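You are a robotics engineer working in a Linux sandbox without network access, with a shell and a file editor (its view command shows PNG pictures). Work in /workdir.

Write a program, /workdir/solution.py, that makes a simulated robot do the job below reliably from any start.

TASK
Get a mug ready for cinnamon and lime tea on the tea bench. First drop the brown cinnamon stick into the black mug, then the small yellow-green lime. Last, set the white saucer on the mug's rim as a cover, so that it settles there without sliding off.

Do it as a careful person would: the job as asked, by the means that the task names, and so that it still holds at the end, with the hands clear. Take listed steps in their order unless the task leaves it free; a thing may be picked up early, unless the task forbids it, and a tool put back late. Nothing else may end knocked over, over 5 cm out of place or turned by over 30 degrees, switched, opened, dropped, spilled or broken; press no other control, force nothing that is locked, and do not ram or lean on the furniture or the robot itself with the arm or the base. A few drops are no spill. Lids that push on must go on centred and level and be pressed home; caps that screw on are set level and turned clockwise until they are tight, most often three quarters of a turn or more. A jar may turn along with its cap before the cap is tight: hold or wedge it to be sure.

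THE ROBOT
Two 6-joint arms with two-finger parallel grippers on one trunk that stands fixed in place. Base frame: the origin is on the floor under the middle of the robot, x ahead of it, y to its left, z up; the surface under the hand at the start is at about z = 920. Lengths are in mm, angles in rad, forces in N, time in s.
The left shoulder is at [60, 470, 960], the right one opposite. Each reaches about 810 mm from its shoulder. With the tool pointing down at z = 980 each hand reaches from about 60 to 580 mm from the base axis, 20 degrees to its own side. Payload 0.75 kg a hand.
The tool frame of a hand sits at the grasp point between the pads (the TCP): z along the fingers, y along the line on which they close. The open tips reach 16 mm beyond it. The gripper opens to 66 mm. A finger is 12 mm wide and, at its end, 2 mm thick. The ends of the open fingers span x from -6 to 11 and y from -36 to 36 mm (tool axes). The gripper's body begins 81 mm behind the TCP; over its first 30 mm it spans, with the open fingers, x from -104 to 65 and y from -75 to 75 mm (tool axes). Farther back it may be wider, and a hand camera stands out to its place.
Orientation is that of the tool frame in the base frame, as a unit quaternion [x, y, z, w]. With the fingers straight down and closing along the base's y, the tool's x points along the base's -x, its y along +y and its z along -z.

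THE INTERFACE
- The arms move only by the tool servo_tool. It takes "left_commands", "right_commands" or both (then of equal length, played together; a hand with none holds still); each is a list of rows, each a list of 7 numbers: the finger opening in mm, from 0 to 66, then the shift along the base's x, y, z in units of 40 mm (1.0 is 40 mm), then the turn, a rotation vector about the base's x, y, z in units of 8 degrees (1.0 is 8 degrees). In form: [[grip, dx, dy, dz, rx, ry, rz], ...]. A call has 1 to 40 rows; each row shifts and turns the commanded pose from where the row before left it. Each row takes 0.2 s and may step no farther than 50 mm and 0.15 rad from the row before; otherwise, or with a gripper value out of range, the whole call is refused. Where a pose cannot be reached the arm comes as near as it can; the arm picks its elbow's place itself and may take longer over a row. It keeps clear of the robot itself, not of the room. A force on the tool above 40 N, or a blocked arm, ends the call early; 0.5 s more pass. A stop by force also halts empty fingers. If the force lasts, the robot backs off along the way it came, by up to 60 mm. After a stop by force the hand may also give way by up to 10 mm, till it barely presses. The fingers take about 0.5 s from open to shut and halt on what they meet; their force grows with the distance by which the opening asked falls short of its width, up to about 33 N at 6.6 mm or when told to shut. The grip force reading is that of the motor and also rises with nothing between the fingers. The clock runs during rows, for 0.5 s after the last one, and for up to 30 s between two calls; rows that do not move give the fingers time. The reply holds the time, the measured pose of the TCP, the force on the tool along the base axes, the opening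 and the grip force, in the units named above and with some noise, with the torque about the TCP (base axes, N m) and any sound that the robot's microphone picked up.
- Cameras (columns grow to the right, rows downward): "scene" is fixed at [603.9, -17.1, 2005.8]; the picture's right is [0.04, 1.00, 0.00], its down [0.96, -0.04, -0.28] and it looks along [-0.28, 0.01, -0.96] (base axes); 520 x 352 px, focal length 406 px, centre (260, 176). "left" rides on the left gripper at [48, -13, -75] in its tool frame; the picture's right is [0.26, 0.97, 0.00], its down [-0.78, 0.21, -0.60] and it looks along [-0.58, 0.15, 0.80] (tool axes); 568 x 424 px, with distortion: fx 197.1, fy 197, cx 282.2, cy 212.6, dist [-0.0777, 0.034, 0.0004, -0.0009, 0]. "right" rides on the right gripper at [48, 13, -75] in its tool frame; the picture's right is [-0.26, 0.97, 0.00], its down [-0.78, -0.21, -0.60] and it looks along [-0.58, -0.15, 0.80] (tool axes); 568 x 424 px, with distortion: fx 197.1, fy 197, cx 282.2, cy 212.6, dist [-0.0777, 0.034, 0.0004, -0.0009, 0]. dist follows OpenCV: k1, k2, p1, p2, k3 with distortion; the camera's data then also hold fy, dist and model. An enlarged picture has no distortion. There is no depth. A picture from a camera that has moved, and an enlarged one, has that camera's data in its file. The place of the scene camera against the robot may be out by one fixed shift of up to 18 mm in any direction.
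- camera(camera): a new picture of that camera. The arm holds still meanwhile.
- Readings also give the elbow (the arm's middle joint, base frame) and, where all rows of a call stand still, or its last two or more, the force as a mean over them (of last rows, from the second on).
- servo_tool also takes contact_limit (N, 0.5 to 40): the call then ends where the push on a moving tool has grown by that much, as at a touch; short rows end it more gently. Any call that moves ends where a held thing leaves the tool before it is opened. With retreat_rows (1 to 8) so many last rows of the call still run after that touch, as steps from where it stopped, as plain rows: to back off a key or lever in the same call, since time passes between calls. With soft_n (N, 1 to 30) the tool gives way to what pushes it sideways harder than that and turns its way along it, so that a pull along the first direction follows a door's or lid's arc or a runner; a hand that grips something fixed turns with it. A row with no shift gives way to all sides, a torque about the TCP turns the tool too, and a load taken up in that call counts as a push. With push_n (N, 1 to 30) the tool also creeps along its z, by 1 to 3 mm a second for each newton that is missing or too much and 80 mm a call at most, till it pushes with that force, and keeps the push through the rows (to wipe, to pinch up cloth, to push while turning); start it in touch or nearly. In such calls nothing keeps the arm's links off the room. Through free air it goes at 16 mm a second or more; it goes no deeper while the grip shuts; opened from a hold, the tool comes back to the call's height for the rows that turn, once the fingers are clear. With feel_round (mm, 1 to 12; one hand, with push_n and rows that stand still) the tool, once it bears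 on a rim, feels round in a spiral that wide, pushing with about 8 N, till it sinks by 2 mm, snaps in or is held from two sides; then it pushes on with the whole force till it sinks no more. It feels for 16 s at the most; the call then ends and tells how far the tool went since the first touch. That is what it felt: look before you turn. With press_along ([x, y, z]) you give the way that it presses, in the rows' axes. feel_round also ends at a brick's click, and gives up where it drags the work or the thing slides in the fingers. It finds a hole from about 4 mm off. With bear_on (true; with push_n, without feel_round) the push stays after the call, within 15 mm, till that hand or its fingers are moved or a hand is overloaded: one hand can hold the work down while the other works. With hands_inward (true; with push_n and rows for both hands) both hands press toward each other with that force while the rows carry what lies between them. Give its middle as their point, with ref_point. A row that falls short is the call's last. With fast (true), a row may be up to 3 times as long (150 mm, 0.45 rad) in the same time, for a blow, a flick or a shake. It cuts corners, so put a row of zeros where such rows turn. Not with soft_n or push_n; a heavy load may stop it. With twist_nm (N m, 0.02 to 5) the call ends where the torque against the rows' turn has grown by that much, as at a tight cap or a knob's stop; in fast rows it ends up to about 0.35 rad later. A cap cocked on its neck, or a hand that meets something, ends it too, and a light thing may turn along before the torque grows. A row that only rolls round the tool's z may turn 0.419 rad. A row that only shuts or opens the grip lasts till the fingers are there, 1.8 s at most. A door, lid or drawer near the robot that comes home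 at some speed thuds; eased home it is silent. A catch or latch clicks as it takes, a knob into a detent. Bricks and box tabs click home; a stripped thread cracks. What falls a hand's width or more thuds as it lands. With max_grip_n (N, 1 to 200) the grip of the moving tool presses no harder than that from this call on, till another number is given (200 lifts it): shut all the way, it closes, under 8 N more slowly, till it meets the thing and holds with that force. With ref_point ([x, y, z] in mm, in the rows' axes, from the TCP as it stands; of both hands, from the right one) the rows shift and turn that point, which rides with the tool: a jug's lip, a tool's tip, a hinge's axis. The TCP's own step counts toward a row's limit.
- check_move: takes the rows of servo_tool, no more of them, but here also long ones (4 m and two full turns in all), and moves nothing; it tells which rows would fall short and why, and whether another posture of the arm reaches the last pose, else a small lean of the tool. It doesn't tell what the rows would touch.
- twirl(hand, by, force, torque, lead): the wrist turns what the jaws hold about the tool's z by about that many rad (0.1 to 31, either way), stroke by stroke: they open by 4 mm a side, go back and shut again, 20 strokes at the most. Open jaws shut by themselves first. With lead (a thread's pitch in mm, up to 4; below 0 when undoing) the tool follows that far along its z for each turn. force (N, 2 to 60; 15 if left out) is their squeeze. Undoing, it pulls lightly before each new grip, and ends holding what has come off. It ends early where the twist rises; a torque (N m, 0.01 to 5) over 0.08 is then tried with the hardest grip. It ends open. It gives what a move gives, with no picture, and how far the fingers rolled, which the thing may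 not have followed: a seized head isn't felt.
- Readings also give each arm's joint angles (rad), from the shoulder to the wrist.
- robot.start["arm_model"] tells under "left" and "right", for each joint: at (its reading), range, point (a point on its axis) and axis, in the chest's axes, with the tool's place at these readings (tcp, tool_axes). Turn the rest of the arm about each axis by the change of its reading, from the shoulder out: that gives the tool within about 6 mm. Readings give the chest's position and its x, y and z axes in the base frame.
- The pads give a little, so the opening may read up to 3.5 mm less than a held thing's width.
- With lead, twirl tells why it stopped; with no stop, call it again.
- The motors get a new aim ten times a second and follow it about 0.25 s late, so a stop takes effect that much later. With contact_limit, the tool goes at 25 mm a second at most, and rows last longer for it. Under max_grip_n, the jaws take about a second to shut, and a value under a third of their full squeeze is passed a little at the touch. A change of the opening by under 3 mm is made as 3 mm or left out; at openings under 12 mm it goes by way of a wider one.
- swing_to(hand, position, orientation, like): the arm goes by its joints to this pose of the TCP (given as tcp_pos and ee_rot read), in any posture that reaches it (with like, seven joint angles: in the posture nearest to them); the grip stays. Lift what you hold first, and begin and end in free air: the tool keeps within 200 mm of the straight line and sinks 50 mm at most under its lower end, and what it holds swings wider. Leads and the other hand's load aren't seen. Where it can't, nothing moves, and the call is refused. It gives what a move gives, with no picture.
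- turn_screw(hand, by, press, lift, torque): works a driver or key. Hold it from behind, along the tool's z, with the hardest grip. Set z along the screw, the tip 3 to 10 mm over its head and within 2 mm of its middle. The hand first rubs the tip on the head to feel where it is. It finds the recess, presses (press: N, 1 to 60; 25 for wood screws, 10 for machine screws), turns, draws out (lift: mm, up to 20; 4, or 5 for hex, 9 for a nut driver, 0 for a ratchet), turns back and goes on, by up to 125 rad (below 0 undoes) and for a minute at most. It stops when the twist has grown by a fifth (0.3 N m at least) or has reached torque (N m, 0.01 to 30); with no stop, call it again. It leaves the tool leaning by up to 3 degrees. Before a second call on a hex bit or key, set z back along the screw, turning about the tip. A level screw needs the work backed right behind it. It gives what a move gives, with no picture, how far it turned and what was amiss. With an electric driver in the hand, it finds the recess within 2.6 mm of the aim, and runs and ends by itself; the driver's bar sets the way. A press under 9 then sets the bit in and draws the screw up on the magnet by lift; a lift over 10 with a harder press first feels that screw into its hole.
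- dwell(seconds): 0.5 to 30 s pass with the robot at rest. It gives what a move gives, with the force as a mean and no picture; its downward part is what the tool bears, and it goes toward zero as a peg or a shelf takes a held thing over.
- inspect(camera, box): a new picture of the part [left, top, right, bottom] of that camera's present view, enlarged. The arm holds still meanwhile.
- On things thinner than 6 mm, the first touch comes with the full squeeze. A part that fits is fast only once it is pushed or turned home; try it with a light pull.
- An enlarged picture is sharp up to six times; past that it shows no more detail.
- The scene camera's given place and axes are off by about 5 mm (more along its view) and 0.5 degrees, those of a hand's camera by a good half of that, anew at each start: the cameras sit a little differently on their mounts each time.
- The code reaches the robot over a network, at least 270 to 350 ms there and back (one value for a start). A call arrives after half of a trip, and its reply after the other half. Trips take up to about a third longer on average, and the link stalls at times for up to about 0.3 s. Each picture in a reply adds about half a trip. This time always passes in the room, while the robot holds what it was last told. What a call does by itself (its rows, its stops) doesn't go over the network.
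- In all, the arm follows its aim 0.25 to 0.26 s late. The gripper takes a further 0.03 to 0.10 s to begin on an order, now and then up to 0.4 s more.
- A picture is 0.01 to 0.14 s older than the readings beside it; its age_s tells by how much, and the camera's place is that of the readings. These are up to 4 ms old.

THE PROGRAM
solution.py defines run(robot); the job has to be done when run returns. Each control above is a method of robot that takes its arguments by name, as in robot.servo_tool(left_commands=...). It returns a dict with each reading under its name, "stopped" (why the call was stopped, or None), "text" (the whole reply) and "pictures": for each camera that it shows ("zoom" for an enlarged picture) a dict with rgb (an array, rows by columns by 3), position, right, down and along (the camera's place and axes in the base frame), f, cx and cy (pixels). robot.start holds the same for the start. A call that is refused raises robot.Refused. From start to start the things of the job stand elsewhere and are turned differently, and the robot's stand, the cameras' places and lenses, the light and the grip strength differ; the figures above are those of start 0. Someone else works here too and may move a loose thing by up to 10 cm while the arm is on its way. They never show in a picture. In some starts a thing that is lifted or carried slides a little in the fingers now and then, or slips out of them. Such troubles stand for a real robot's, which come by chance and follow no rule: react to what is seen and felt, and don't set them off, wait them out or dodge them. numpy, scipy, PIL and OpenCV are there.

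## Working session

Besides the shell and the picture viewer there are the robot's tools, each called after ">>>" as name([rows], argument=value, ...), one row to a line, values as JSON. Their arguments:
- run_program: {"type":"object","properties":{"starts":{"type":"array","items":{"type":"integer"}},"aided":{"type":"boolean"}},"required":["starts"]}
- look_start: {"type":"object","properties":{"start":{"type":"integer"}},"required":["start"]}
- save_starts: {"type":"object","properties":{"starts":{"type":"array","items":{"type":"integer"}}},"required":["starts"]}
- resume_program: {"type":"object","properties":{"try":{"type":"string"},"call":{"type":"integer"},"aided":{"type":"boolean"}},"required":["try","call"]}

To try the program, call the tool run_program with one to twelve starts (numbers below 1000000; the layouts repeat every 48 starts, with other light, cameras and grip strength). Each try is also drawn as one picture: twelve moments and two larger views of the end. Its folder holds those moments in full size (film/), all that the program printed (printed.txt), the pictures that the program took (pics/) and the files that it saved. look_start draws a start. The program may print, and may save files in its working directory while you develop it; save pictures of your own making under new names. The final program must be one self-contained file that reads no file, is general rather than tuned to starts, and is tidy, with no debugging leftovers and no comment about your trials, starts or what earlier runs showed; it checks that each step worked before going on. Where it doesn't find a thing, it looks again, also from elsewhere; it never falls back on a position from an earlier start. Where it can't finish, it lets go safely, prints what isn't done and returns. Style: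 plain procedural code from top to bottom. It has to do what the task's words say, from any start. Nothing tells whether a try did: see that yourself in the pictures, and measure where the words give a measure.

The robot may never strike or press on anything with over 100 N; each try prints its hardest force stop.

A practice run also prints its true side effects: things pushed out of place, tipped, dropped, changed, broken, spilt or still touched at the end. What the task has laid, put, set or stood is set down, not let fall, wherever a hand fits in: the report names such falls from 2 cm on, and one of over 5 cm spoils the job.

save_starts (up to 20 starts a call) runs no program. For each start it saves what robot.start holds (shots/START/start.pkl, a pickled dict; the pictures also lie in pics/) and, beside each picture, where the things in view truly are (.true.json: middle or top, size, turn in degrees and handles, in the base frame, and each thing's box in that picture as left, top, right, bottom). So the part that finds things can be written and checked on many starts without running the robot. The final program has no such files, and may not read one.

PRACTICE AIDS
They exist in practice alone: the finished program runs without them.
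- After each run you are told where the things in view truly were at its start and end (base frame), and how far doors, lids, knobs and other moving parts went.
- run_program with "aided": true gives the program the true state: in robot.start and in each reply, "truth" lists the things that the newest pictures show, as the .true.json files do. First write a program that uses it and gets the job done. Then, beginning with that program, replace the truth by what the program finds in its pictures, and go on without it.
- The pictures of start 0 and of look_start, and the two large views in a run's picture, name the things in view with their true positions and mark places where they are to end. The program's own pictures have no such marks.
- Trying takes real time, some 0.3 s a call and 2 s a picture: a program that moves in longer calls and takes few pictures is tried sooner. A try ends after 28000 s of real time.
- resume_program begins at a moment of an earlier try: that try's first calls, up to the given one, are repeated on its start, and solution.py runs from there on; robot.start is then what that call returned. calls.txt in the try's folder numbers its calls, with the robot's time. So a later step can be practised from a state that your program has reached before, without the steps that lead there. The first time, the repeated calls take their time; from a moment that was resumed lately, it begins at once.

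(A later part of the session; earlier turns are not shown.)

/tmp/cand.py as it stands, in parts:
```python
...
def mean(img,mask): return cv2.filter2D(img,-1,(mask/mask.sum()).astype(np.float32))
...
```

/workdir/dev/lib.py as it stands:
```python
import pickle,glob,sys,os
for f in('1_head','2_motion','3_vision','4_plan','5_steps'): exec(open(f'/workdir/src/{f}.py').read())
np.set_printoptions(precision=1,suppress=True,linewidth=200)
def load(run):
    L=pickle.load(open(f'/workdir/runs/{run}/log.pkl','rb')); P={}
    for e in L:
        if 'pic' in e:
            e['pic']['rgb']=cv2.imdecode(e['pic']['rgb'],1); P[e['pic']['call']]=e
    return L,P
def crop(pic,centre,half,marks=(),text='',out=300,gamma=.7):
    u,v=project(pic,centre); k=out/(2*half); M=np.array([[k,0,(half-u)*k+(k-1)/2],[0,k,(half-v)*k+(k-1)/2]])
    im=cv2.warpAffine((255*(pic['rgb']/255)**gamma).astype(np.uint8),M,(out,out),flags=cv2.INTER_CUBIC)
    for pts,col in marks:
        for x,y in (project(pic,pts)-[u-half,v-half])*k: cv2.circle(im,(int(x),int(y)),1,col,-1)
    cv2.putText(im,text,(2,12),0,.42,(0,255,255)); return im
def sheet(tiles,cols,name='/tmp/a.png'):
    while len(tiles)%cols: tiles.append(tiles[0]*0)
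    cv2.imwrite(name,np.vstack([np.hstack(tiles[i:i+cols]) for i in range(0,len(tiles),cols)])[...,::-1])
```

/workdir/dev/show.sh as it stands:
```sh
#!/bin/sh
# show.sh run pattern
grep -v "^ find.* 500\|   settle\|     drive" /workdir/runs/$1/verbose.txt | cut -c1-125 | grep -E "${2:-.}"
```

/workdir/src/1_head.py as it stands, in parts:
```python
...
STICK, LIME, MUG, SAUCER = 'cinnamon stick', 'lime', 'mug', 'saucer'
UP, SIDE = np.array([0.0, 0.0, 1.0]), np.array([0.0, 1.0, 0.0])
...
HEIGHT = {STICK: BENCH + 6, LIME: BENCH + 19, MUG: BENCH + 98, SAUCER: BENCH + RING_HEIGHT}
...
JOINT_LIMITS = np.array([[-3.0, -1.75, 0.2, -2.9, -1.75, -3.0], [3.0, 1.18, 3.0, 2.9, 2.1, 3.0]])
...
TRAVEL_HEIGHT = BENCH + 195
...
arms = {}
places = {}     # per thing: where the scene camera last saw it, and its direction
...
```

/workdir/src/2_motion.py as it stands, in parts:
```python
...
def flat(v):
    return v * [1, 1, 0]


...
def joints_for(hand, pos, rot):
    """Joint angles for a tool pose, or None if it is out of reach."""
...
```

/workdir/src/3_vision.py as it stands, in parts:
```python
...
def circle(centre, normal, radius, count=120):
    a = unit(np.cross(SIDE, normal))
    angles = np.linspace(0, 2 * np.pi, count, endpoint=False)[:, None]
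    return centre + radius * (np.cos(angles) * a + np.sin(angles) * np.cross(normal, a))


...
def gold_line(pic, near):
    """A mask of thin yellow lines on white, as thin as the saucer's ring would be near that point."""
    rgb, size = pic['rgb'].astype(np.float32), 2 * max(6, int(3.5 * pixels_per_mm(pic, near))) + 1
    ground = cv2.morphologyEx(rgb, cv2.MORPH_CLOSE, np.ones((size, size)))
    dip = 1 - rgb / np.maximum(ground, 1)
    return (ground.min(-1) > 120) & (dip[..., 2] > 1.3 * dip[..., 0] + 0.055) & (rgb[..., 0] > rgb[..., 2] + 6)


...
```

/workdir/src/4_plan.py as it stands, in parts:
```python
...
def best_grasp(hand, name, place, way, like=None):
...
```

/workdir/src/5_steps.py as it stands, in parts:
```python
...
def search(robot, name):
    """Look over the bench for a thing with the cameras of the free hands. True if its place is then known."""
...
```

```bash
cd /workdir; cat dev/debug.py; cat runs/015_start7/verbose.txt | head -40; cat dev/t_plan.py
```

```text
# ================= debug hooks (dev builds only)
import pickle as _pk, time as _tm
np.set_printoptions(precision=1, suppress=True, linewidth=200)
_LOG = []; _T = {}; _V = open('verbose.txt', 'w')
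def _v(*a): print(*a, file=_V, flush=True)
def _true(name):
    t = _T.get(name)
    if t is None: return np.full(3, np.nan)
    c = np.array(t['centre'], float)
    if name == MUG:
        y = np.radians(t['yaw']); c = c - 18 * np.array([np.cos(y), np.sin(y), 0]) + [0, 0, 49]
    if name == SAUCER: c = c + [0, 0, 6]
    return c
class _Spy:
    def __init__(s, r): s.r = r; s.start = r.start; s.Refused = r.Refused; s.n = 0
    def __getattr__(s, k):
        f = getattr(s.r, k)
        def g(**kw):
            r = f(**kw); s.n += 1
            s.F = max(np.linalg.norm(r.get(h + '_force', [0])) for h in SHOULDER)
            for t in r.get('truth') or []: _T[t['name']] = t
            if r.get('stopped'): _v('STOP', s.n, k, r['stopped'], 'F%.0f' % s.F)
            for c, p in (r.get('pictures') or {}).items():
                p['call'] = s.n
                if c == 'zoom' and p['f'] > 3.3 * s.start['pictures']['scene']['f']: _keep('zoom', p)
                if c in arms: _keep('pic', p, hand=c, arm={k: v for k, v in arms[c].items()})
            return r
        return g
def _keep(kind, pic, **kw):
    p = dict(pic); p['rgb'] = cv2.imencode('.png', p['rgb'])[1]
    _LOG.append(dict(kind=kind, pic=p, truth={n: _true(n) for n in FINDER}, raw=dict(_T), **kw))
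def _wrap(name, after):
    f = globals()[name]
    def g(*a, **k):
        r = f(*a, **k); after(r, *a, **k); return r
    globals()[name] = g
def _f(r, pic, name, guess, span):
    if span in (500, 130) and name == MUG: _keep('mosaic', pic)
    _LOG.append(dict(kind='find', call=pic.get('call'), name=name, guess=guess, span=span, found=r, true=_true(name)))
    _v(' find', pic.get('call'), name, span, None if r is None else f'{r[0] - _true(name)} way {100 * r[1]}')
_wrap('find', _f)
_wrap('look', lambda r, robot, hand, name, guess, span: _v('  look', name, 'shift', r[0] - guess, 'vs true', r[0] - _true(name)))
_wrap('touch_down', lambda r, robot, hand, pos, rot, way, d: _v('touch', robot.n, r, 'past %.1f' % ((arms[hand]['pos'] - pos) @ way), 'z %.1f' % arms[hand]['pos'][2]))
_wrap('set_grip', lambda r, robot, hand, o, s=200: _v('grip', robot.n, hand, o, '->', arms[hand]['width']))
_wrap('settle', lambda r, robot, hand, pos, rot, **k: _v('   settle', robot.n, arms[hand]['pos'] - pos, 'pitch %.0f' % np.degrees(np.arcsin(-rot[2, 2]))))
_wrap('shows_inside', lambda r, pic, name, m: _v('inside', pic.get('call'), name, r))
_wrap('held_saucer', lambda r, robot, hand: _v('held', robot.n, r[0], 100 * r[1]))
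_wrap('drive', lambda r, robot, hand, pos, rot, *a, **k: _v('     drive', robot.n, hand[0], 'err', (1000 * (arms[hand]['q'] - joints_for(hand, pos, rot))).round().astype(int), 'lag', (1000 * (arms[hand]['q'] - arms[hand]['aim'])).round().astype(int), 'off', arms[hand]['pos'] - pos, 'at', arms[hand]['pos'].round().astype(int), '~%.0f' % spare_reach(hand, pos, rot), 'F%.0f' % robot.F))
_wrap('put_down', lambda r, robot, hand, taker: print('relay', end='; '))
_wrap('pick', lambda r, robot, hand, name: _v('PICKED', robot.n, hand, name))
_drive = drive
def drive(robot, hand, pos, rot, step=25, learn=True):
    a = arms[hand]; q0, aim0 = a['q'], a['aim']
    _drive(robot, hand, pos, rot, step, learn)
    _LOG.append(dict(kind='drive', call=robot.n, hand=hand, q0=q0, aim0=aim0, goal=joints_for(hand, pos, rot), q=a['q'], aim=a['aim'], step=step, learn=learn, holds=a['holds'], F=robot.F))
_run = run
def run(robot):
    t0 = _tm.time(); spy = _Spy(robot)
    try: _run(spy)
    except Exception:
        import traceback; _v(traceback.format_exc()); print('CRASH', traceback.format_exc()[-300:])
    finally:
        _pk.dump(_LOG, open('log.pkl', 'wb')); print('calls', spy.n, 'real %.0fs' % (_tm.time() - t0))
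 find 3 mug 500 [11.6  8.6 -1.3] way [ -0.   -0.2 100. ]
 find 3 lime 500 [14.   5.6  7.3] way [  0.   0. 100.]
 find 3 saucer 500 [11.6  7.1  2.8] way [ -0.7  -0.3 100. ]
 find 3 cinnamon stick 500 [15.3 10.4 -2.9] way [-96.1  27.6   0. ]
inside 3 cinnamon stick False
grip 11 right 46 -> 46.0
grip 13 left 66 -> 66.0
grip 16 right 46 -> 46.0
 find 18 mug 130 [11.6  8.6 -1.2] way [ -0.1  -0.1 100. ]
 find 18 lime 500 [14.  10.2 -8.7] way [  0.   0. 100.]
 find 18 saucer 500 [11.8  7.4  1.9] way [ -0.6  -0.7 100. ]
 find 18 cinnamon stick 500 [15.5 10.3  0.6] way [-96.1  27.8   0. ]
inside 18 cinnamon stick False
grip 26 right 46 -> 46.0
grip 28 left 66 -> 66.0
grip 31 right 46 -> 46.0
 find 33 mug 130 [11.6  8.5 -1.1] way [ -0.1  -0.  100. ]
 find 33 lime 500 [14.1  9.9 -7.2] way [  0.   0. 100.]
 find 33 saucer 500 [11.6  6.8  3.7] way [ -0.6  -0.  100. ]
 find 33 cinnamon stick 500 [15.4 10.3 -1. ] way [-96.1  27.8   0. ]
inside 33 cinnamon stick False
grip 41 right 46 -> 46.0
grip 43 left 66 -> 66.0
grip 46 right 46 -> 46.0
 find 48 mug 130 [11.6  8.5 -1.1] way [ -0.   -0.1 100. ]
 find 48 lime 500 [14.2  7.1  2.2] way [  0.   0. 100.]
 find 48 saucer 500 [11.6  7.   3.1] way [ -0.3  -0.3 100. ]
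 find 48 cinnamon stick 500 [15.4 10.4 -2.5] way [-96.1  27.8   0. ]
inside 48 cinnamon stick False
grip 56 right 46 -> 46.0
grip 58 left 66 -> 66.0
grip 61 right 46 -> 46.0
 find 63 mug 130 [11.6  8.5 -1.1] way [ -0.1  -0.1 100. ]
 find 63 lime 500 [13.8  7.6 -0.4] way [  0.   0. 100.]
 find 63 saucer 500 [11.5  6.6  4.4] way [ -0.4   0.5 100. ]
 find 63 cinnamon stick 500 [15.4 10.4 -2.5] way [-96.1  27.7   0. ]
inside 63 cinnamon stick False
grip 71 right 46 -> 46.0
grip 73 left 66 -> 66.0
grip 76 right 46 -> 46.0
import json,time
for f in('1_head','2_motion','3_vision','4_plan'): exec(open(f'/workdir/src/{f}.py').read())
np.set_printoptions(precision=2,suppress=True,linewidth=200)
L=json.load(open('/workdir/dev/layouts.json'))
pit=lambda r: np.degrees(np.arcsin(-r[2,2]))
for s,l in L.items():
    places.clear(); arms.update(left={'farther':8},right={'farther':8}); o=f'{s:>2}'; t0=time.time()
    for n,(c,y) in l.items(): places[n]=(np.array([*c,HEIGHT[n]]),np.array([np.cos(y),np.sin(y),0]) if n==STICK else UP)
    for n in (STICK,LIME,SAUCER):
        try: h=best_hand(n)
        except Trouble as e: o+=' | '+str(e); continue
        c,p,r=best_grasp(h,n,*places[n]); o+=' | %s g%.0f p%.0f ~%.0f'%(h[0],c,pit(r),spare_reach(h,p,r))
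        if n==STICK: o+=' s%.0f'%np.degrees(np.arcsin(r[2,1]))
        a,b=route_costs(h,n)
        if a>b:
            arms[h]['grasp']=(p,r); c,p,r=best_spot(h,n,OTHER[h]); o+=' RELAY%.0f %s'%(c,p[:2].round() if p is not None else None); h=OTHER[h]
        c,p,r=best_drop(h,n,places[MUG][0]); o+=' d%.0f p%.0f ~%.0f'%(c,pit(r),spare_reach(h,p,r))
        del places[n]
    print(o)
```

```bash
cd /workdir; sh dev/show.sh 015_start11 | head -60; ls runs/015_start11 runs/015_start11/film
```

```text
inside 3 cinnamon stick False
grip 12 right 46 -> 46.0
 find 15 cinnamon stick 60 [-10.4   7.7  32.6] way [-76.1  64.9   0. ]
  look cinnamon stick shift [ 21.5 -31.4   8. ] vs true [ 12.6 -11.8   8. ]
 find 17 cinnamon stick 30 [-0.3 -1.5 19. ] way [-76.5  64.4   0. ]
  look cinnamon stick shift [-3.8  3.1 -0.4] vs true [ 8.8 -8.8  7.6]
touch 22 True past -3.4 z 952.0
grip 24 right 0 -> 0.0
grip 26 left 66 -> 66.0
grip 29 right 46 -> 45.8
 find 33 mug 130 [-11.6  17.5  -2.5] way [  0.2  -1.3 100. ]
inside 33 cinnamon stick False
grip 42 right 46 -> 45.8
 find 47 cinnamon stick 60 [-10.8   8.6  32.8] way [-75.5  65.6   0. ]
  look cinnamon stick shift [ 21.3 -31.2   8. ] vs true [ 12.5 -11.5   8. ]
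 find 51 cinnamon stick 30 [-1.  -0.4 20.1] way [-76.2  64.8   0. ]
  look cinnamon stick shift [-3.8  3.4  0. ] vs true [ 8.7 -8.1  8. ]
touch 56 True past -8.8 z 957.9
grip 58 right 0 -> 0.0
grip 60 left 66 -> 66.0
grip 63 right 46 -> 46.5
 find 67 mug 130 [-11.6  17.7  -2.9] way [  0.5  -1.3 100. ]
inside 67 cinnamon stick False
grip 76 right 46 -> 46.5
 find 81 cinnamon stick 60 [-9.8  7.7 32.4] way [-75.6  65.4   0. ]
  look cinnamon stick shift [ 21.3 -31.6   8. ] vs true [ 12.5 -11.9   8. ]
 find 83 cinnamon stick 30 [-0.7 -0.7 19.4] way [-76.2  64.8   0. ]
  look cinnamon stick shift [-3.7  3.7 -0.3] vs true [ 8.8 -8.2  7.7]
touch 92 True past 4.9 z 943.7
grip 94 right 0 -> 10.0
PICKED 95 right cinnamon stick
touch 106 True past 0.3 z 938.9
grip 108 right 46 -> 45.1
 find 112 mug 130 [-11.6  17.5  -2.6] way [  0.2  -1.4 100. ]
inside 112 cinnamon stick False
grip 121 left 46 -> 46.0
 find 126 cinnamon stick 60 [-13.4   4.5  17.8] way [-90.2  43.3   0. ]
  look cinnamon stick shift [  5.5 -19.2   7.1] vs true [-3.4 -0.4  7.1]
 find 128 cinnamon stick 30 [ 42.6 -16.5 -23.6] way [-90.2  43.2   0. ]
 find 130 cinnamon stick 30 [ 25.4 -12.4 -16.6] way [-90.3  42.9   0. ]
  look cinnamon stick shift [ 19.5  -8.2 -13.8] vs true [16.  -8.7 -6.6]
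 find 133 cinnamon stick 30 [-5.9  0.4 11.1] way [-90.4  42.8  -0. ]
  look cinnamon stick shift [-15.2   7.   11.1] vs true [ 0.8 -1.6  4.4]
 find 135 cinnamon stick 30 [-9.3  2.1 13.3] way [-90.4  42.8   0. ]
  look cinnamon stick shift [-1.5  0.9  0.9] vs true [-0.7 -0.7  5.3]
touch 143 True past 2.0 z 940.3
grip 145 left 0 -> 9.6
PICKED 146 left cinnamon stick
 find 151 mug 60 [-0.5  1.5 -0.7] way [-3.9  3.7 99.9]
  look mug shift [ 11.  -15.1  -0.7] vs true [-0.5  1.5 -0.7]
 find 153 mug 30 [ 0.1  2.9 -1.2] way [-4.   3.5 99.9]
  look mug shift [ 0.6  1.4 -0.5] vs true [ 0.1  2.9 -1.2]
grip 157 left 30 -> 30.4
grip 159 left 66 -> 65.5
inside 160 cinnamon stick True
 find 163 mug 130 [-11.6  17.6  -2.7] way [ -0.1  -1.3 100. ]
inside 163 lime False
grip 172 left 66 -> 65.5
 find 176 lime 60 [ 7.1 -8.8  0.3] way [  0.   0. 100.]
  look lime shift [ 16.4 -27.8   0.3] vs true [ 7.1 -8.8  0.3]
runs/015_start11:
calls.txt
film
film.png
log.pkl
pics
printed.txt
solution.py
verbose.txt

runs/015_start11/film:
00_0s.png
01_29s.png
02_53s.png
03_78s.png
04_100s.png
05_126s.png
06_160s.png
07_190s.png
08_245s.png
09_296s.png
10_352s.png
11_436s.png
```

```bash
cd /workdir; sed -n 1,48p runs/015_start11/verbose.txt | cut -c1-170 | grep -v "find.* 500"; sed -n '/^grip 76/,/^PICKED 95/p' runs/015_start11/verbose.txt | cut -c1-170
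```

```text
inside 3 cinnamon stick False
grip 12 right 46 -> 46.0
     drive 13 r err [  0   9 -15   6  -5  -8] lag [-4 11  3  6  7 -8] off [1.5 3.4 0. ] at [ 442 -121 1115] ~22 F31
     drive 14 r err [ -2  -4  12   1 -12  -2] lag [ 2  3  4  1 -2 -2] off [ 0.3 -0.5 -1.6] at [ 457 -110 1015] ~52 F9
   settle 14 [ 0.3 -0.5 -1.6] pitch 63
 find 15 cinnamon stick 60 [-10.4   7.7  32.6] way [-76.1  64.9   0. ]
  look cinnamon stick shift [ 21.5 -31.4   8. ] vs true [ 12.6 -11.8   8. ]
     drive 16 r err [-3  7 -7  4  7 -1] lag [ 0 10 -8  4  9 -1] off [ 0.8 -0.8 -1.9] at [ 500 -150  978] ~69 F7
   settle 16 [ 0.8 -0.8 -1.9] pitch 63
 find 17 cinnamon stick 30 [-0.3 -1.5 19. ] way [-76.5  64.4   0. ]
  look cinnamon stick shift [-3.8  3.1 -0.4] vs true [ 8.8 -8.8  7.6]
     drive 18 r err [ 1  4 -1  3  1 -4] lag [ 2  9 -6  3  8 -4] off [-0.8  1.  -2.1] at [ 504 -149  957] ~73 F6
   settle 18 [-0.8  1.  -2.1] pitch 63
     drive 19 r err [-1  0  8  4 -7 -3] lag [ 1  9  2  4  0 -3] off [-0.5 -0.2 -2.7] at [ 506 -151  954] ~74 F9
     drive 20 r err [ 1  0  3  3 -1 -1] lag [ 2  7 12  3 -1 -1] off [-1.3  0.4 -1.4] at [ 506 -151  952] ~74 F22
     drive 21 r err [ 0 -2 -1  4 -5 -2] lag [ 1  5 12  4  2 -2] off [0.3 1.2 1.2] at [ 509 -150  952] ~74 F15
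     drive 22 r err [ 1 -5 -2  5 -8 -2] lag [ 2  2  9  5 -6 -2] off [0.4 2.6 3.6] at [ 510 -149  952] ~74 F5
touch 22 True past -3.4 z 952.0
     drive 23 r err [ 3  0  5  1 -4  2] lag [-1  7 14  1 -7  2] off [-1.4  1.3 -1.5] at [ 509 -148  949] ~72 F23
grip 24 right 0 -> 0.0
grip 26 left 66 -> 66.0
grip 29 right 46 -> 45.8
     drive 30 r err [ 1  4  4  3 -3  5] lag [-3 48 13  3 -6  5] off [-0.8  0.5 -3.9] at [ 489 -141  986] ~66 F9
     drive 31 r err [ 2  2 -6  4  8 -5] lag [-2 47  5  4  4 -5] off [-1.6  0.8  0.3] at [ 472 -152 1115] ~21 F8
 find 33 mug 130 [-11.6  17.5  -2.5] way [  0.2  -1.3 100. ]
inside 33 cinnamon stick False
grip 42 right 46 -> 45.8
     drive 43 r err [  0   8 -15   7  -6  -8] lag [-4 10  3  7  6 -8] off [1.3 3.9 0.2] at [ 440 -121 1115] ~22 F31
     drive 44 r err [-4  4 -1  3  3 -6] lag [ 0 10 -9  3 11 -6] off [ 1.1 -1.5 -1.9] at [ 461 -108 1015] ~47 F8
     drive 45 r err [ 1  2  6  6 -6 -6] lag [-3 45 -3  6  5 -6] off [-0.9  1.3 -3.2] at [ 459 -105 1013] ~47 F22
     drive 46 r err [ 1  2  2  5  1 -6] lag [-2 47 11  5 -2 -6] off [-1.2  0.6 -1.9] at [ 459 -106 1015] ~47 F7
   settle 46 [-1.2  0.6 -1.9] pitch 63
 find 47 cinnamon stick 60 [-10.8   8.6  32.8] way [-75.5  65.6   0. ]
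  look cinnamon stick shift [ 21.3 -31.2   8. ] vs true [ 12.5 -11.5   8. ]
     drive 48 r err [1 5 0 5 5 1] lag [ 3 50 -9  5 14  1] off [-1.5  0.6 -3.2] at [ 501 -145  977] ~64 F26
     drive 49 r err [-3  1  9  5 -9 -3] lag [ 0 49 -1  5  5 -3] off [ 0.2 -0.4 -3.7] at [ 502 -146  976] ~64 F21
     drive 50 r err [ 1  1 -2  7  5 -3] lag [-2 50  8  7  2 -3] off [-1.5  1.  -0.5] at [ 501 -145  979] ~64 F9
   settle 50 [-1.5  1.  -0.5] pitch 63
 find 51 cinnamon stick 30 [-1.  -0.4 20.1] way [-76.2  64.8   0. ]
  look cinnamon stick shift [-3.8  3.4  0. ] vs true [ 8.7 -8.1  8. ]
     drive 52 r err [ 0 -1  7  8 -8 -1] lag [ 2  8 -2  8  4 -1] off [-1.1  0.9 -2.1] at [ 507 -146  957] ~68 F9
grip 76 right 46 -> 46.5
     drive 77 r err [  1   3  -5   5 -12  -7] lag [-3  5 13  5  0 -7] off [1.  3.7 0. ] at [ 440 -121 1115] ~22 F30
     drive 78 r err [ -3   6   0   3   3 -12] lag [  1  10  -8   3   8 -12] off [ 0.6 -1.1 -3.3] at [ 460 -107 1013] ~47 F8
     drive 79 r err [-1  4  9  5 -4 -3] lag [-4 47  0  5  4 -3] off [-0.6 -0.2 -5.2] at [ 459 -107 1011] ~47 F29
     drive 80 r err [ 1  4 -8  6 -1 -5] lag [-4 49  7  6  2 -5] off [0.  2.4 0.2] at [ 460 -104 1017] ~47 F8
   settle 80 [0.  2.4 0.2] pitch 63
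 find 81 cinnamon stick 60 [-9.8  7.7 32.4] way [-75.6  65.4   0. ]
  look cinnamon stick shift [ 21.3 -31.6   8. ] vs true [ 12.5 -11.9   8. ]
     drive 82 r err [ 0 -1  7  5 -6  1] lag [ 2 47 -1  5  0  1] off [-0.9  0.5 -2. ] at [ 501 -146  978] ~65 F27
   settle 82 [-0.9  0.5 -2. ] pitch 63
 find 83 cinnamon stick 30 [-0.7 -0.7 19.4] way [-76.2  64.8   0. ]
  look cinnamon stick shift [-3.7  3.7 -0.3] vs true [ 8.8 -8.2  7.7]
     drive 84 r err [ 0  1 -1  6  4 -3] lag [ 2  8 -5  6  7 -3] off [-1.2  0.2 -0.7] at [ 507 -146  958] ~69 F8
   settle 84 [-1.2  0.2 -0.7] pitch 63
     drive 85 r err [ 0  0 -1  4  4 -1] lag [ 3  8 -5  4  9 -1] off [-1.   0.3 -0. ] at [ 508 -147  957] ~69 F7
     drive 86 r err [ 0  0  0  5  1 -2] lag [ 2  8 -5  5  7 -2] off [-0.7  0.3 -0.3] at [ 510 -147  954] ~69 F8
     drive 87 r err [ 0  1  2  6  1 -2] lag [ 2  9 -3  6  6 -2] off [-1.2  0.3 -1.5] at [ 510 -148  950] ~69 F6
     drive 88 r err [ 1  1  0  4  0 -3] lag [ 3  8 -3  4  6 -3] off [-0.7  0.7 -0.6] at [ 512 -148  948] ~70 F7
     drive 89 r err [ 0  1 -2  7  2 -1] lag [ 2  9 -5  7  7 -1] off [-0.8  0.8 -0.7] at [ 513 -148  945] ~70 F6
     drive 90 r err [ 2  0 -2  5  4 -2] lag [ 5  8 -6  5  9 -2] off [-1.7  1.3 -0. ] at [ 514 -148  943] ~70 F15
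     drive 91 r err [ 5 -4 -2  3 10 -6] lag [ 7  4 -7  3 15 -6] off [-2.6  1.4  2.6] at [ 514 -148  943] ~70 F17
     drive 92 r err [  7 -10  -4   4  12  -8] lag [ 9 -2 -8  4 17 -8] off [-3.4  2.5  5.9] at [ 515 -148  944] ~71 F19
touch 92 True past 4.9 z 943.7
     drive 93 r err [ -1  -6   6   5  -5 -15] lag [  8   2  -2   5  12 -15] off [-0.6  0.1  1. ] at [ 514 -148  943] ~70 F17
grip 94 right 0 -> 10.0
     drive 95 r err [3 4 0 2 0 0] lag [-1 52 10  2 -3  0] off [-1.   1.5 -2. ] at [ 516 -148  982] ~56 F10
PICKED 95 right cinnamon stick
```

```bash
cd /workdir; cat > /tmp/t7.py <<'E'
exec(open('/workdir/dev/lib.py').read())
np.set_printoptions(precision=2)
L,P=load('015_start7')
arms.update(left={'farther':8},right={'farther':8})
for e in L:
    if e['kind']=='find' and e['call']==3: places[e['name']]=(flat(e['found'][0])+UP*HEIGHT[e['name']],e['found'][1])
print(places)
c,pos,rot=best_grasp('right',STICK,*places[STICK]); print(c,pos,rot[:,2],joints_for('right',pos,rot))
JL=JOINT_LIMITS.copy(); JOINT_LIMITS*=10; JOINT_LIMITS[0,2]=-1
for s in (35,85): print(s,joints_for('right',pos-s*rot[:,2],rot))
p=flat(pos-85*rot[:,2])+UP*TRAVEL_HEIGHT; print(joints_for('right',p,rot))
import pickle
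st=pickle.load(open('/workdir/shots/0/start.pkl','rb'))
for j in st['arm_model']['right']['joints'] if 'joints' in st['arm_model']['right'] else st['arm_model']['right']: print(j)
E
python /tmp/t7.py
```

```text
{'mug': (array([ 544.64,   61.88, 1018.  ]), array([-0., -0.,  1.])), 'lime': (array([386.96,  76.61, 939.  ]), array([0., 0., 1.])), 'saucer': (array([575.65, 183.14, 934.  ]), array([-0.01, -0.  ,  1.  ])), 'cinnamon stick': (array([ 331.33, -155.59,  926.  ]), array([-0.96,  0.28,  0.  ]))}
0.0 [ 341.09 -158.39  937.04] [-0.41  0.12 -0.91] [ 0.67  0.42  1.46  0.35  1.53 -2.25]
35 [ 0.65  0.42  1.35  0.35  1.64 -2.24]
85 [ 0.61  0.45  1.15  0.35  1.81 -2.21]
[ 0.61  0.54  0.66  0.41  2.19 -2.05]
at
range
point
axis
slides
tcp
tool_axes
```

```bash
cd /workdir; sed -n '/^     drive 52/,/^grip 60/p' runs/015_start11/verbose.txt | cut -c1-170; grep -h "^touch" runs/01[45]*/verbose.txt | awk '{print $3,$5,$7}' | tr '\n' ';'; python - <<'E'
import pickle
st=pickle.load(open('/workdir/shots/0/start.pkl','rb'))
print(st['arm_model']['right'])
E
```

```text
     drive 52 r err [ 0 -1  7  8 -8 -1] lag [ 2  8 -2  8  4 -1] off [-1.1  0.9 -2.1] at [ 507 -146  957] ~68 F9
     drive 53 r err [-2  1  7  9 -8 -1] lag [ 0  8 16  9 -8 -1] off [-0.6  0.1 -3.3] at [ 507 -146  956] ~68 F15
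     drive 54 r err [-2  1  5  8 -6 -1] lag [ -5   9  19   8 -11  -1] off [-0.4  0.  -2.6] at [ 507 -146  957] ~68 F14
   settle 54 [-0.4  0.  -2.6] pitch 63
     drive 55 r err [ 2 -3  3  9  2 -2] lag [-3  5 19  9 -9 -2] off [-2.5  1.1  0.1] at [ 506 -146  957] ~69 F23
     drive 56 r err [ -3   2 -16   9   2  -2] lag [-1 10  3  9 10 -2] off [2.  2.1 3.7] at [ 512 -145  958] ~69 F12
touch 56 True past -8.8 z 957.9
     drive 57 r err [ 1 -1 -4  7  9  2] lag [-3  7 12  7  0  2] off [-1.7  0.7  1. ] at [ 511 -145  957] ~66 F23
grip 58 right 0 -> 0.0
grip 60 left 66 -> 66.0
True 2.6 939.3;True 0.1 937.8;True 2.6 941.5;True -1.9 937.2;True -10.5 947.7;True 4.3 943.9;True 5.4 943.8;True -7.8 947.1;True 0.9 940.9;True 1.1 941.9;True -0.2 944.1;True -9.9 955.7;True 0.6 943.9;True 2.2 940.3;True 0.8 940.6;True -13.6 957.3;True 1.5 940.7;True -5.1 946.7;True -0.4 941.2;True 6.0 938.4;True 0.1 941.7;True 2.0 946.3;True 3.4 941.7;True 1.0 944.8;True 3.7 942.2;True 4.2 939.0;True -3.1 938.8;True 5.2 937.0;True -13.0 952.7;True -0.7 943.0;True 4.6 939.2;True -0.7 941.2;True -13.6 953.1;True 2.7 938.8;True -12.3 958.1;True 4.5 940.1;True 6.9 938.5;True 6.1 941.2;True 2.7 937.3;True 6.4 939.4;True -3.0 939.0;True -7.1 947.5;True 1.3 939.8;True 0.7 941.5;True 2.9 939.7;True 1.0 945.2;True 3.9 948.2;True -3.4 952.0;True -8.8 957.9;True 4.9 943.7;True 0.3 938.9;True 2.0 940.3;True -1.9 942.2;True 0.7 942.8;True 4.6 934.9;True 2.0 935.6;True 7.7 941.3;True -1.2 941.6;True -2.7 941.5;True -2.7 946.6;True 1.2 943.6;True 2.6 940.2;True 0.6 940.3;True 2.7 938.6;True -3.2 938.8;True 8.4 943.8;True 6.0 936.8;True -0.9 937.3;True -1.8 943.0;True 4.5 939.6;True 0.9 940.6;True 2.4 941.8;True -1.3 939.7;True 0.1 942.1;True 3.7 937.4;True 5.4 939.4;{'at': [0.00017, -0.33545, 0.0, 1.58493, 0.00122, 1.90119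, 0.00209], 'range': [[-3.05433, 3.05433], [-1.81514, 1.22173], [0.0, 0.0], [0.03491, 3.10669], [-3.05433, 3.05433], [-1.8326, 2.19911], [-3.05433, 3.05433]], 'point': [[60.0, -470.0, -48.0], [60.0, -470.0, 0.0], [60.0, -470.0, 0.0], [17.5, -470.0, 302.9], [207.2, -470.0, 366.1], [302.1, -470.0, 397.7], [301.2, -469.8, 292.9]], 'axis': [[0.0, 0.0, 1.0], [-0.0002, 1.0, 0.0], [0.0, 0.0, 0.0], [-0.0002, 1.0, 0.0], [0.9488, 0.0002, 0.3159], [-0.0006, 1.0, 0.0012], [-0.009, 0.0012, -1.0]], 'slides': [False, False, False, False, False, False, False], 'tcp': [300.4, -469.7, 197.9], 'tool_axes': [[-1.0, 0.0022, 0.0082], [0.0022, 1.0, 0.0012], [-0.0082, 0.0012, -1.0]]}
```

```bash
cd /workdir; cat > /tmp/t8.py <<'E'
import re,glob
for f in sorted(glob.glob('/workdir/runs/015*/verbose.txt')):
    L=open(f).read().split('\n')
    for i,l in enumerate(L):
        if l.startswith('touch'):
            j=i-1; seq=[]
            while L[j].strip().startswith('drive'):
                m=re.search(r'off \[(.*?)\].*F(\d+)',L[j]); seq.append('%.1f'%float(m.group(1).split()[2])); j-=1
            print(f[-21:-12],l[6:].replace('True','T'),L[j].split()[-1],' '.join(seq[::-1]))
E
python /tmp/t8.py
```

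```text
15_start1 25 T past 1.3 z 939.8 65 0.9 -2.5 -0.3 -2.0 0.8 3.8
15_start1 39 T past 0.7 z 941.5 65 0.6 -0.4 1.0 -2.3 0.1 2.6 5.3
15_start1 73 T past 2.9 z 939.7 63 0.1 1.1 -0.3 -0.1 -0.9 1.9 5.0
15_start1 115 T past 1.0 z 945.2 65 -0.4 -3.2 0.5 1.3 4.5
15_start1 160 T past 3.9 z 948.2 45 1.7 1.4 0.2 1.7 4.7
5_start11 22 T past -3.4 z 952.0 63 -2.7 -1.4 1.2 3.6
5_start11 56 T past -8.8 z 957.9 63 0.1 3.7
5_start11 92 T past 4.9 z 943.7 63 -0.0 -0.3 -1.5 -0.6 -0.7 -0.0 2.6 5.9
5_start11 106 T past 0.3 z 938.9 63 -0.8 -3.1 -0.1 -0.5 0.7 2.8 5.7
5_start11 143 T past 2.0 z 940.3 65 -0.0 0.4 2.5 -0.6 0.5 3.3
5_start11 183 T past -1.9 z 942.2 65 -1.0 0.1 2.4 6.1
5_start11 226 T past 0.7 z 942.8 47 0.2 -0.0 1.9 3.2
5_start12 26 T past 4.6 z 934.9 65 -1.2 -1.7 -1.9 -1.4 -1.2 1.7 4.0
5_start12 68 T past 2.0 z 935.6 65 1.2 -0.8 -0.8 2.0 5.1
5_start12 113 T past 7.7 z 941.3 48 0.3 0.3 -0.7 0.5 1.9 3.2
5_start13 25 T past -1.2 z 941.6 65 -1.2 -0.7 1.2 0.5 2.8 5.4
5_start13 62 T past -2.7 z 941.5 65 -2.0 0.1 3.4
5_start13 104 T past -2.7 z 946.6 45 -0.5 1.6 4.4
5_start18 27 T past 1.2 z 943.6 65 -0.9 -1.3 -1.1 -0.8 2.4 4.0
5_start18 66 T past 2.6 z 940.2 65 -0.5 -0.7 1.8 0.6 3.4
5_start18 109 T past 0.6 z 940.3 47 0.6 0.3 0.8 2.7
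15_start4 24 T past 2.7 z 938.6 65 -0.7 -0.2 -0.5 -1.6 -0.3 2.6 4.7
15_start4 61 T past -3.2 z 938.8 65 2.4 0.7 3.3
15_start4 106 T past 8.4 z 943.8 46 -0.2 -1.4 -0.6 -0.8 -0.7 2.2 4.1
15_start5 27 T past 6.0 z 936.8 65 1.9 -0.4 0.6 0.0 -0.1 -0.1 3.1 7.0
15_start5 40 T past -0.9 z 937.3 65 -1.9 1.6 -0.1 0.3 1.6 3.9
15_start5 70 T past -1.8 z 943.0 65 -2.3 -0.0 -1.2 0.3 4.1
15_start5 112 T past 4.5 z 939.6 65 0.4 0.1 0.4 -0.0 2.6 4.5
15_start5 185 T past 0.9 z 940.6 47 0.1 -0.1 1.8 3.4
15_start6 24 T past 2.4 z 941.8 65 -2.2 -2.2 -0.4 -0.3 -0.1 2.7 5.5
15_start6 60 T past -1.3 z 939.7 65 0.8 -0.2 0.7 3.6
15_start6 104 T past 0.1 z 942.1 47 2.2 -0.2 0.7 4.0
15_start9 25 T past 3.7 z 937.4 65 -1.6 -1.4 -1.1 -0.1 0.1 3.0 4.9
15_start9 68 T past 5.4 z 939.4 55 0.7 -0.7 1.1 -1.1 1.7 3.7
```

```bash
cd /workdir; cat > /tmp/t9.py <<'E'
exec(open('/workdir/dev/lib.py').read())
import matplotlib; matplotlib.use('Agg'); import matplotlib.pyplot as plt
fig,ax=plt.subplots(2,3,figsize=(15,8)); ax=ax.ravel()
for r in sorted(glob.glob('/workdir/runs/015*')):
    L=pickle.load(open(r+'/log.pkl','rb'))
    D=[e for e in L if e['kind']=='drive' and e['learn']]
    if not D: continue
    way=np.array([e['q']-e['q0'] for e in D])*1000; lag=np.array([e['q']-e['aim'] for e in D])*1000
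    for j in range(6): ax[j].plot(np.arcsinh(way[:,j]/3),lag[:,j],'.',ms=3); ax[j].grid(True); ax[j].set_title(str(j))
plt.tight_layout(); plt.savefig('/tmp/a.png',dpi=80)
E
python /tmp/t9.py
```

```text
Traceback (most recent call last):
  File "/tmp/t9.py", line 2, in <module>
    import matplotlib; matplotlib.use('Agg'); import matplotlib.pyplot as plt
    ^^^^^^^^^^^^^^^^^
ModuleNotFoundError: No module named 'matplotlib'
```

```bash
cd /workdir; cat > /tmp/t9.py <<'E'
exec(open('/workdir/dev/lib.py').read())
D=[]
for r in sorted(glob.glob('/workdir/runs/015*')):
    L=pickle.load(open(r+'/log.pkl','rb'))
    for e in L:
        if e['kind']=='drive' and e['learn']: e['run']=r[-7:]; D.append(e)
pickle.dump(D,open('/tmp/drives.pkl','wb'))
way=np.array([e['q']-e['q0'] for e in D])*1000; lag=np.array([e['q']-e['aim'] for e in D])*1000
print(len(D))
for j in range(6):
    o=f'j{j} '
    for a,b in [(-9999,-200),(-200,-50),(-50,-15),(-15,-4),(4,15),(15,50),(50,200),(200,9999)]:
        m=(way[:,j]>a)&(way[:,j]<=b)
        o+=f'| {lag[m,j].mean():5.1f}±{lag[m,j].std():4.1f} n{m.sum():<3d}'
    print(o)
E
python /tmp/t9.py
```

```text
525
j0 |   2.5± 1.7 n26 |   2.2± 1.8 n19 |   2.1± 2.1 n23 |   1.2± 1.7 n51 |  -0.9± 1.7 n58 |  -2.5± 1.7 n24 |  -2.4± 1.6 n16 |  -2.4± 1.6 n23 
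j1 |  41.6± 6.1 n7  |  46.6± 6.2 n83 |  43.8± 5.9 n48 |  47.3± 5.1 n39 |   8.0± 4.0 n56 |   6.6± 4.1 n45 |   5.4± 3.6 n67 |   7.2± 3.9 n70 
j2 |  12.8± 7.0 n74 |  12.4± 5.7 n97 |  11.0± 5.4 n44 |  12.4± 5.4 n52 |  -0.7± 4.0 n31 |  -3.5± 5.0 n67 |  -2.8± 4.6 n76 |  -1.8± 3.6 n50 
j3 |   3.1± 3.6 n12 |   3.4± 0.0 n2  | -10.9±11.2 n30 |  -5.8± 7.5 n105|   3.1± 6.3 n85 |   4.0±11.4 n39 |  -2.5± 3.0 n5  |  -5.5± 3.0 n9  
j4 |   6.8± 3.9 n97 |   7.3± 5.1 n112|   7.2± 5.0 n76 |   6.1± 4.7 n32 |  -1.3± 4.7 n35 |  -0.8± 5.0 n7  |  -2.5± 4.9 n85 |  -2.6± 5.0 n41 
j5 |   4.7± 3.3 n26 |   3.8±10.0 n39 |  -2.2±11.2 n39 |  -2.6± 6.8 n82 |   6.1± 6.8 n87 |   8.8±12.9 n22 |  -0.2±10.4 n28 |  -4.9± 2.9 n17 
```

```bash
cd /workdir; python - <<'E'
import json,numpy as np
L=json.load(open('/workdir/dev/layouts.json'))
for n in ('saucer','mug','lime','cinnamon stick'):
    print(n,sorted(int(min(np.hypot(l[n][0][0]-60,l[n][0][1]-s) for s in (470,-470))) for l in L.values()))
E
grep -n "saucer" runs/015_start9/verbose.txt | cut -c1-140 | head -20; cat runs/015_start9/printed.txt | head -30
```

```text
saucer [513, 535, 538, 545, 550, 551, 561, 564, 568, 571, 574, 580, 581, 583, 584, 588, 591, 593, 594, 597, 598, 605, 608, 616, 617, 623, 632, 633, 645, 650, 669, 698]
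mug [603, 603, 621, 628, 630, 632, 637, 647, 654, 655, 660, 663, 664, 669, 670, 675, 677, 682, 685, 686, 686, 688, 690, 693, 701, 701, 711, 712, 718, 719, 722, 724]
lime [382, 427, 427, 436, 444, 454, 455, 472, 477, 481, 484, 486, 492, 494, 497, 507, 508, 511, 526, 549, 551, 555, 556, 560, 566, 569, 569, 578, 585, 586, 596, 655]
cinnamon stick [356, 370, 374, 375, 397, 397, 406, 409, 409, 416, 422, 429, 433, 435, 441, 449, 451, 468, 492, 492, 498, 503, 507, 526, 534, 542, 548, 554, 557, 571, 586, 593]
3: find 3 saucer 500 [ 0.9 14.8  6.5] way [ -0.3  -1.1 100. ]
49: find 45 saucer 500 [ 1.  14.8  6.2] way [ -0.1  -1.  100. ]
95: find 88 saucer 30 None
97: find 89 saucer 500 [ 0.9 14.8  6.4] way [  0.1  -0.8 100. ]
98: find 98 saucer 20 [ 0.9 14.6  7. ] way [  0.1  -0.3 100. ]
103: find 102 saucer 60 [ 3.5  7.3 -9. ] way [ 5.4  3.6 99.8]
104:  look saucer shift [ 6.8 -6.3 -5.8] vs true [ 7.8 10.2 -5.8]
107: find 104 saucer 30 None
109: find 106 saucer 30 None
114: find 115 saucer 30 None
116: find 116 saucer 500 [ 0.3 15.5  7.2] way [  0.3   0.5 100. ]
117: find 125 saucer 20 [ 0.3 15.5  6.5] way [ -0.2  -0.2 100. ]
120: find 132 saucer 30 None
122: find 133 saucer 500 [ 0.3 15.4  7.2] way [  0.6   0.6 100. ]
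123: find 142 saucer 20 [ 0.4 15.6  6.2] way [  0.5  -0.4 100. ]
126: find 149 saucer 30 None
128: find 150 saucer 500 [ 0.3 15.4  7.2] way [ -0.    0.6 100. ]
129: find 159 saucer 20 [ 0.3 15.7  6.1] way [ -0.2  -0.7 100. ]
132: find 166 saucer 30 None
134: find 167 saucer 500 [ 0.3 15.5  6.9] way [  0.5   0.1 100. ]
the saucer is not where it was
no hand can bring the saucer to the mug
no hand can bring the saucer to the mug
no hand can bring the saucer to the mug
no hand can bring the saucer to the mug
no hand can bring the saucer to the mug
no hand can bring the saucer to the mug
no hand can bring the saucer to the mug
Not done: bringing these to the mug: saucer
calls 233 real 496s
```

View /workdir/runs/015_start9/film.png

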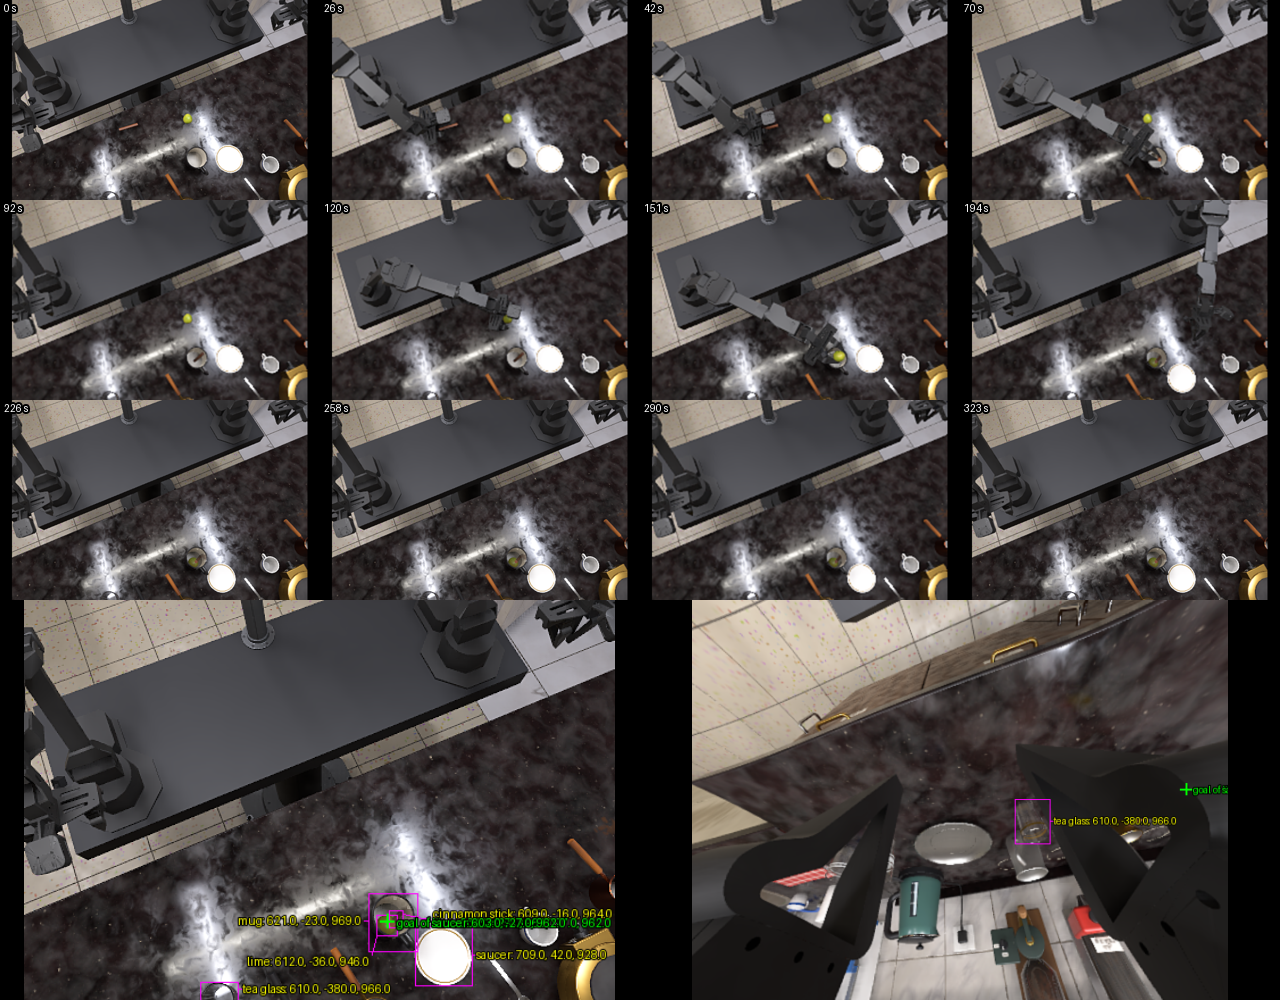

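```bash
cd /workdir; sh dev/show.sh 015_start5 | sed -n '/^inside.*lime True/,$p' | head -60
```

```text
inside 131 lime True
 find 134 saucer 30 None
 find 135 mug 130 [ -6.2 -22.4  36.9] way [-8.6 -4.  99.6]
 find 144 saucer 20 [ -4.1 -10.5   7.2] way [ -0.2  -0.3 100. ]
grip 145 left 26 -> 25.6
 find 148 saucer 60 [ 5.1  4.2 -2.8] way [ 2.1  4.5 99.9]
  look saucer shift [11.  14.2 -1.4] vs true [ 6.7  7.6 -1.4]
 find 150 saucer 30 None
 find 152 saucer 30 None
grip 154 left 26 -> 25.6
grip 159 right 46 -> 46.4
 find 161 saucer 30 None
 find 162 mug 130 [ -6.2 -22.5  37. ] way [-7.4 -4.5 99.6]
 find 171 saucer 20 [ -3.9 -10.8   6.8] way [ -0.2  -0.2 100. ]
grip 172 left 26 -> 25.6
 find 176 saucer 60 [ 5.5  4.8 -3.3] way [ 1.5  4.8 99.9]
  look saucer shift [10.8 15.1 -2.1] vs true [ 6.6  8.5 -2.1]
 find 178 saucer 30 [ 5.8  6.6 -2.6] way [ 1.7  4.5 99.9]
  look saucer shift [-0.2 -0.2  0.2] vs true [ 6.4  8.3 -2. ]
 find 180 saucer 30 [ 6.3  7.1 -3. ] way [ 1.5  4.5 99.9]
  look saucer shift [ 0.2 -0.  -0.7] vs true [ 6.7  8.2 -2.7]
touch 185 True past 0.9 z 940.6
grip 187 left 0 -> 3.8
PICKED 188 left saucer
held 189 [  0.2 -25.1  42.1] [ -6.5 -85.9 -50.8]
 find 192 mug 30 [ -6.3 -21.7  35.3] way [-8.7 -3.7 99.5]
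 find 193 saucer 45 [ -4.6 -10.4   5.8] way [ -2.3  -0.3 100. ]
held 194 [  1.2 -24.4  42.4] [ -6.  -86.1 -50.5]
 find 198 saucer 20 [-5.  -9.8  6.7] way [ -2.1   0.1 100. ]
held 199 [ -1.1 -26.7  42.4] [ -6.2 -85.7 -51.1]
 find 203 saucer 20 [ -5.  -10.4   7.7] way [ -1.8   0.1 100. ]
grip 209 right 46 -> 46.4
 find 211 mug 130 [ -6.2 -22.5  37.2] way [-8.5 -4.  99.6]
held 220 [  0.7 -24.4  41.7] [ -7.1 -85.7 -51. ]
 find 224 mug 30 [ -6.2 -21.7  35. ] way [-8.3 -4.2 99.6]
 find 225 saucer 45 [ -4.  -10.3   7.2] way [ -2.5  -0.6 100. ]
held 226 [  1.7 -23.7  43. ] [ -6.2 -86.3 -50.2]
 find 231 saucer 20 [-5.5 -9.4  5.5] way [ -2.4  -0.2 100. ]
held 232 [ -0.2 -25.5  43. ] [ -6.2 -85.8 -51.1]
 find 236 saucer 20 [-4.8 -9.7  5.5] way [ -0.7  -1.1 100. ]
held 237 [ -0.8 -25.2  43.4] [ -6.  -85.8 -51. ]
 find 239 saucer 20 [-5.2 -9.7  7.6] way [ -0.5  -0.1 100. ]
grip 240 left 16 -> 15.7
 find 245 saucer 30 [ -5.  -10.3   6.7] way [  1.   2. 100.]
```

```bash
cd /workdir; cat > /tmp/v.py <<'E'
exec(open('/workdir/dev/lib.py').read())
L,P=load('015_start5')
print(sorted(k for k in P if k>140))
F={e['call']:e for e in L if e['kind']=='find'}
T=[]
f=F[192]; p=P[192]['pic']; T.append(crop(p,f['found'][0],130,[(circle(f['found'][0],f['found'][1],36,40),(255,0,0))],'192',420))
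T.append(crop(p,f['found'][0],130,[],'192',420))
for c in (150,204):
    p=P[c]['pic']; g=F[c]['guess'] if c in F else P[c]['arm']['pos']+P[c]['arm']['rot']@[2,-24,44]
    T.append(crop(p,g,130,[],str(c),420,1.5))
    m=gold_line(p,g); q=dict(p,rgb=np.repeat(m[...,None]*255,3,2)); T.append(crop(q,g,130,[],str(c),420))
sheet([T[0],T[2],T[4],T[1],T[3],T[5]],3)
E
python /tmp/v.py
```

```text
[144, 148, 150, 152, 161, 162, 171, 176, 178, 180, 189, 192, 193, 194, 198, 199, 203, 204, 211, 220, 224, 225, 226, 231, 232, 236, 237, 239, 245]
```

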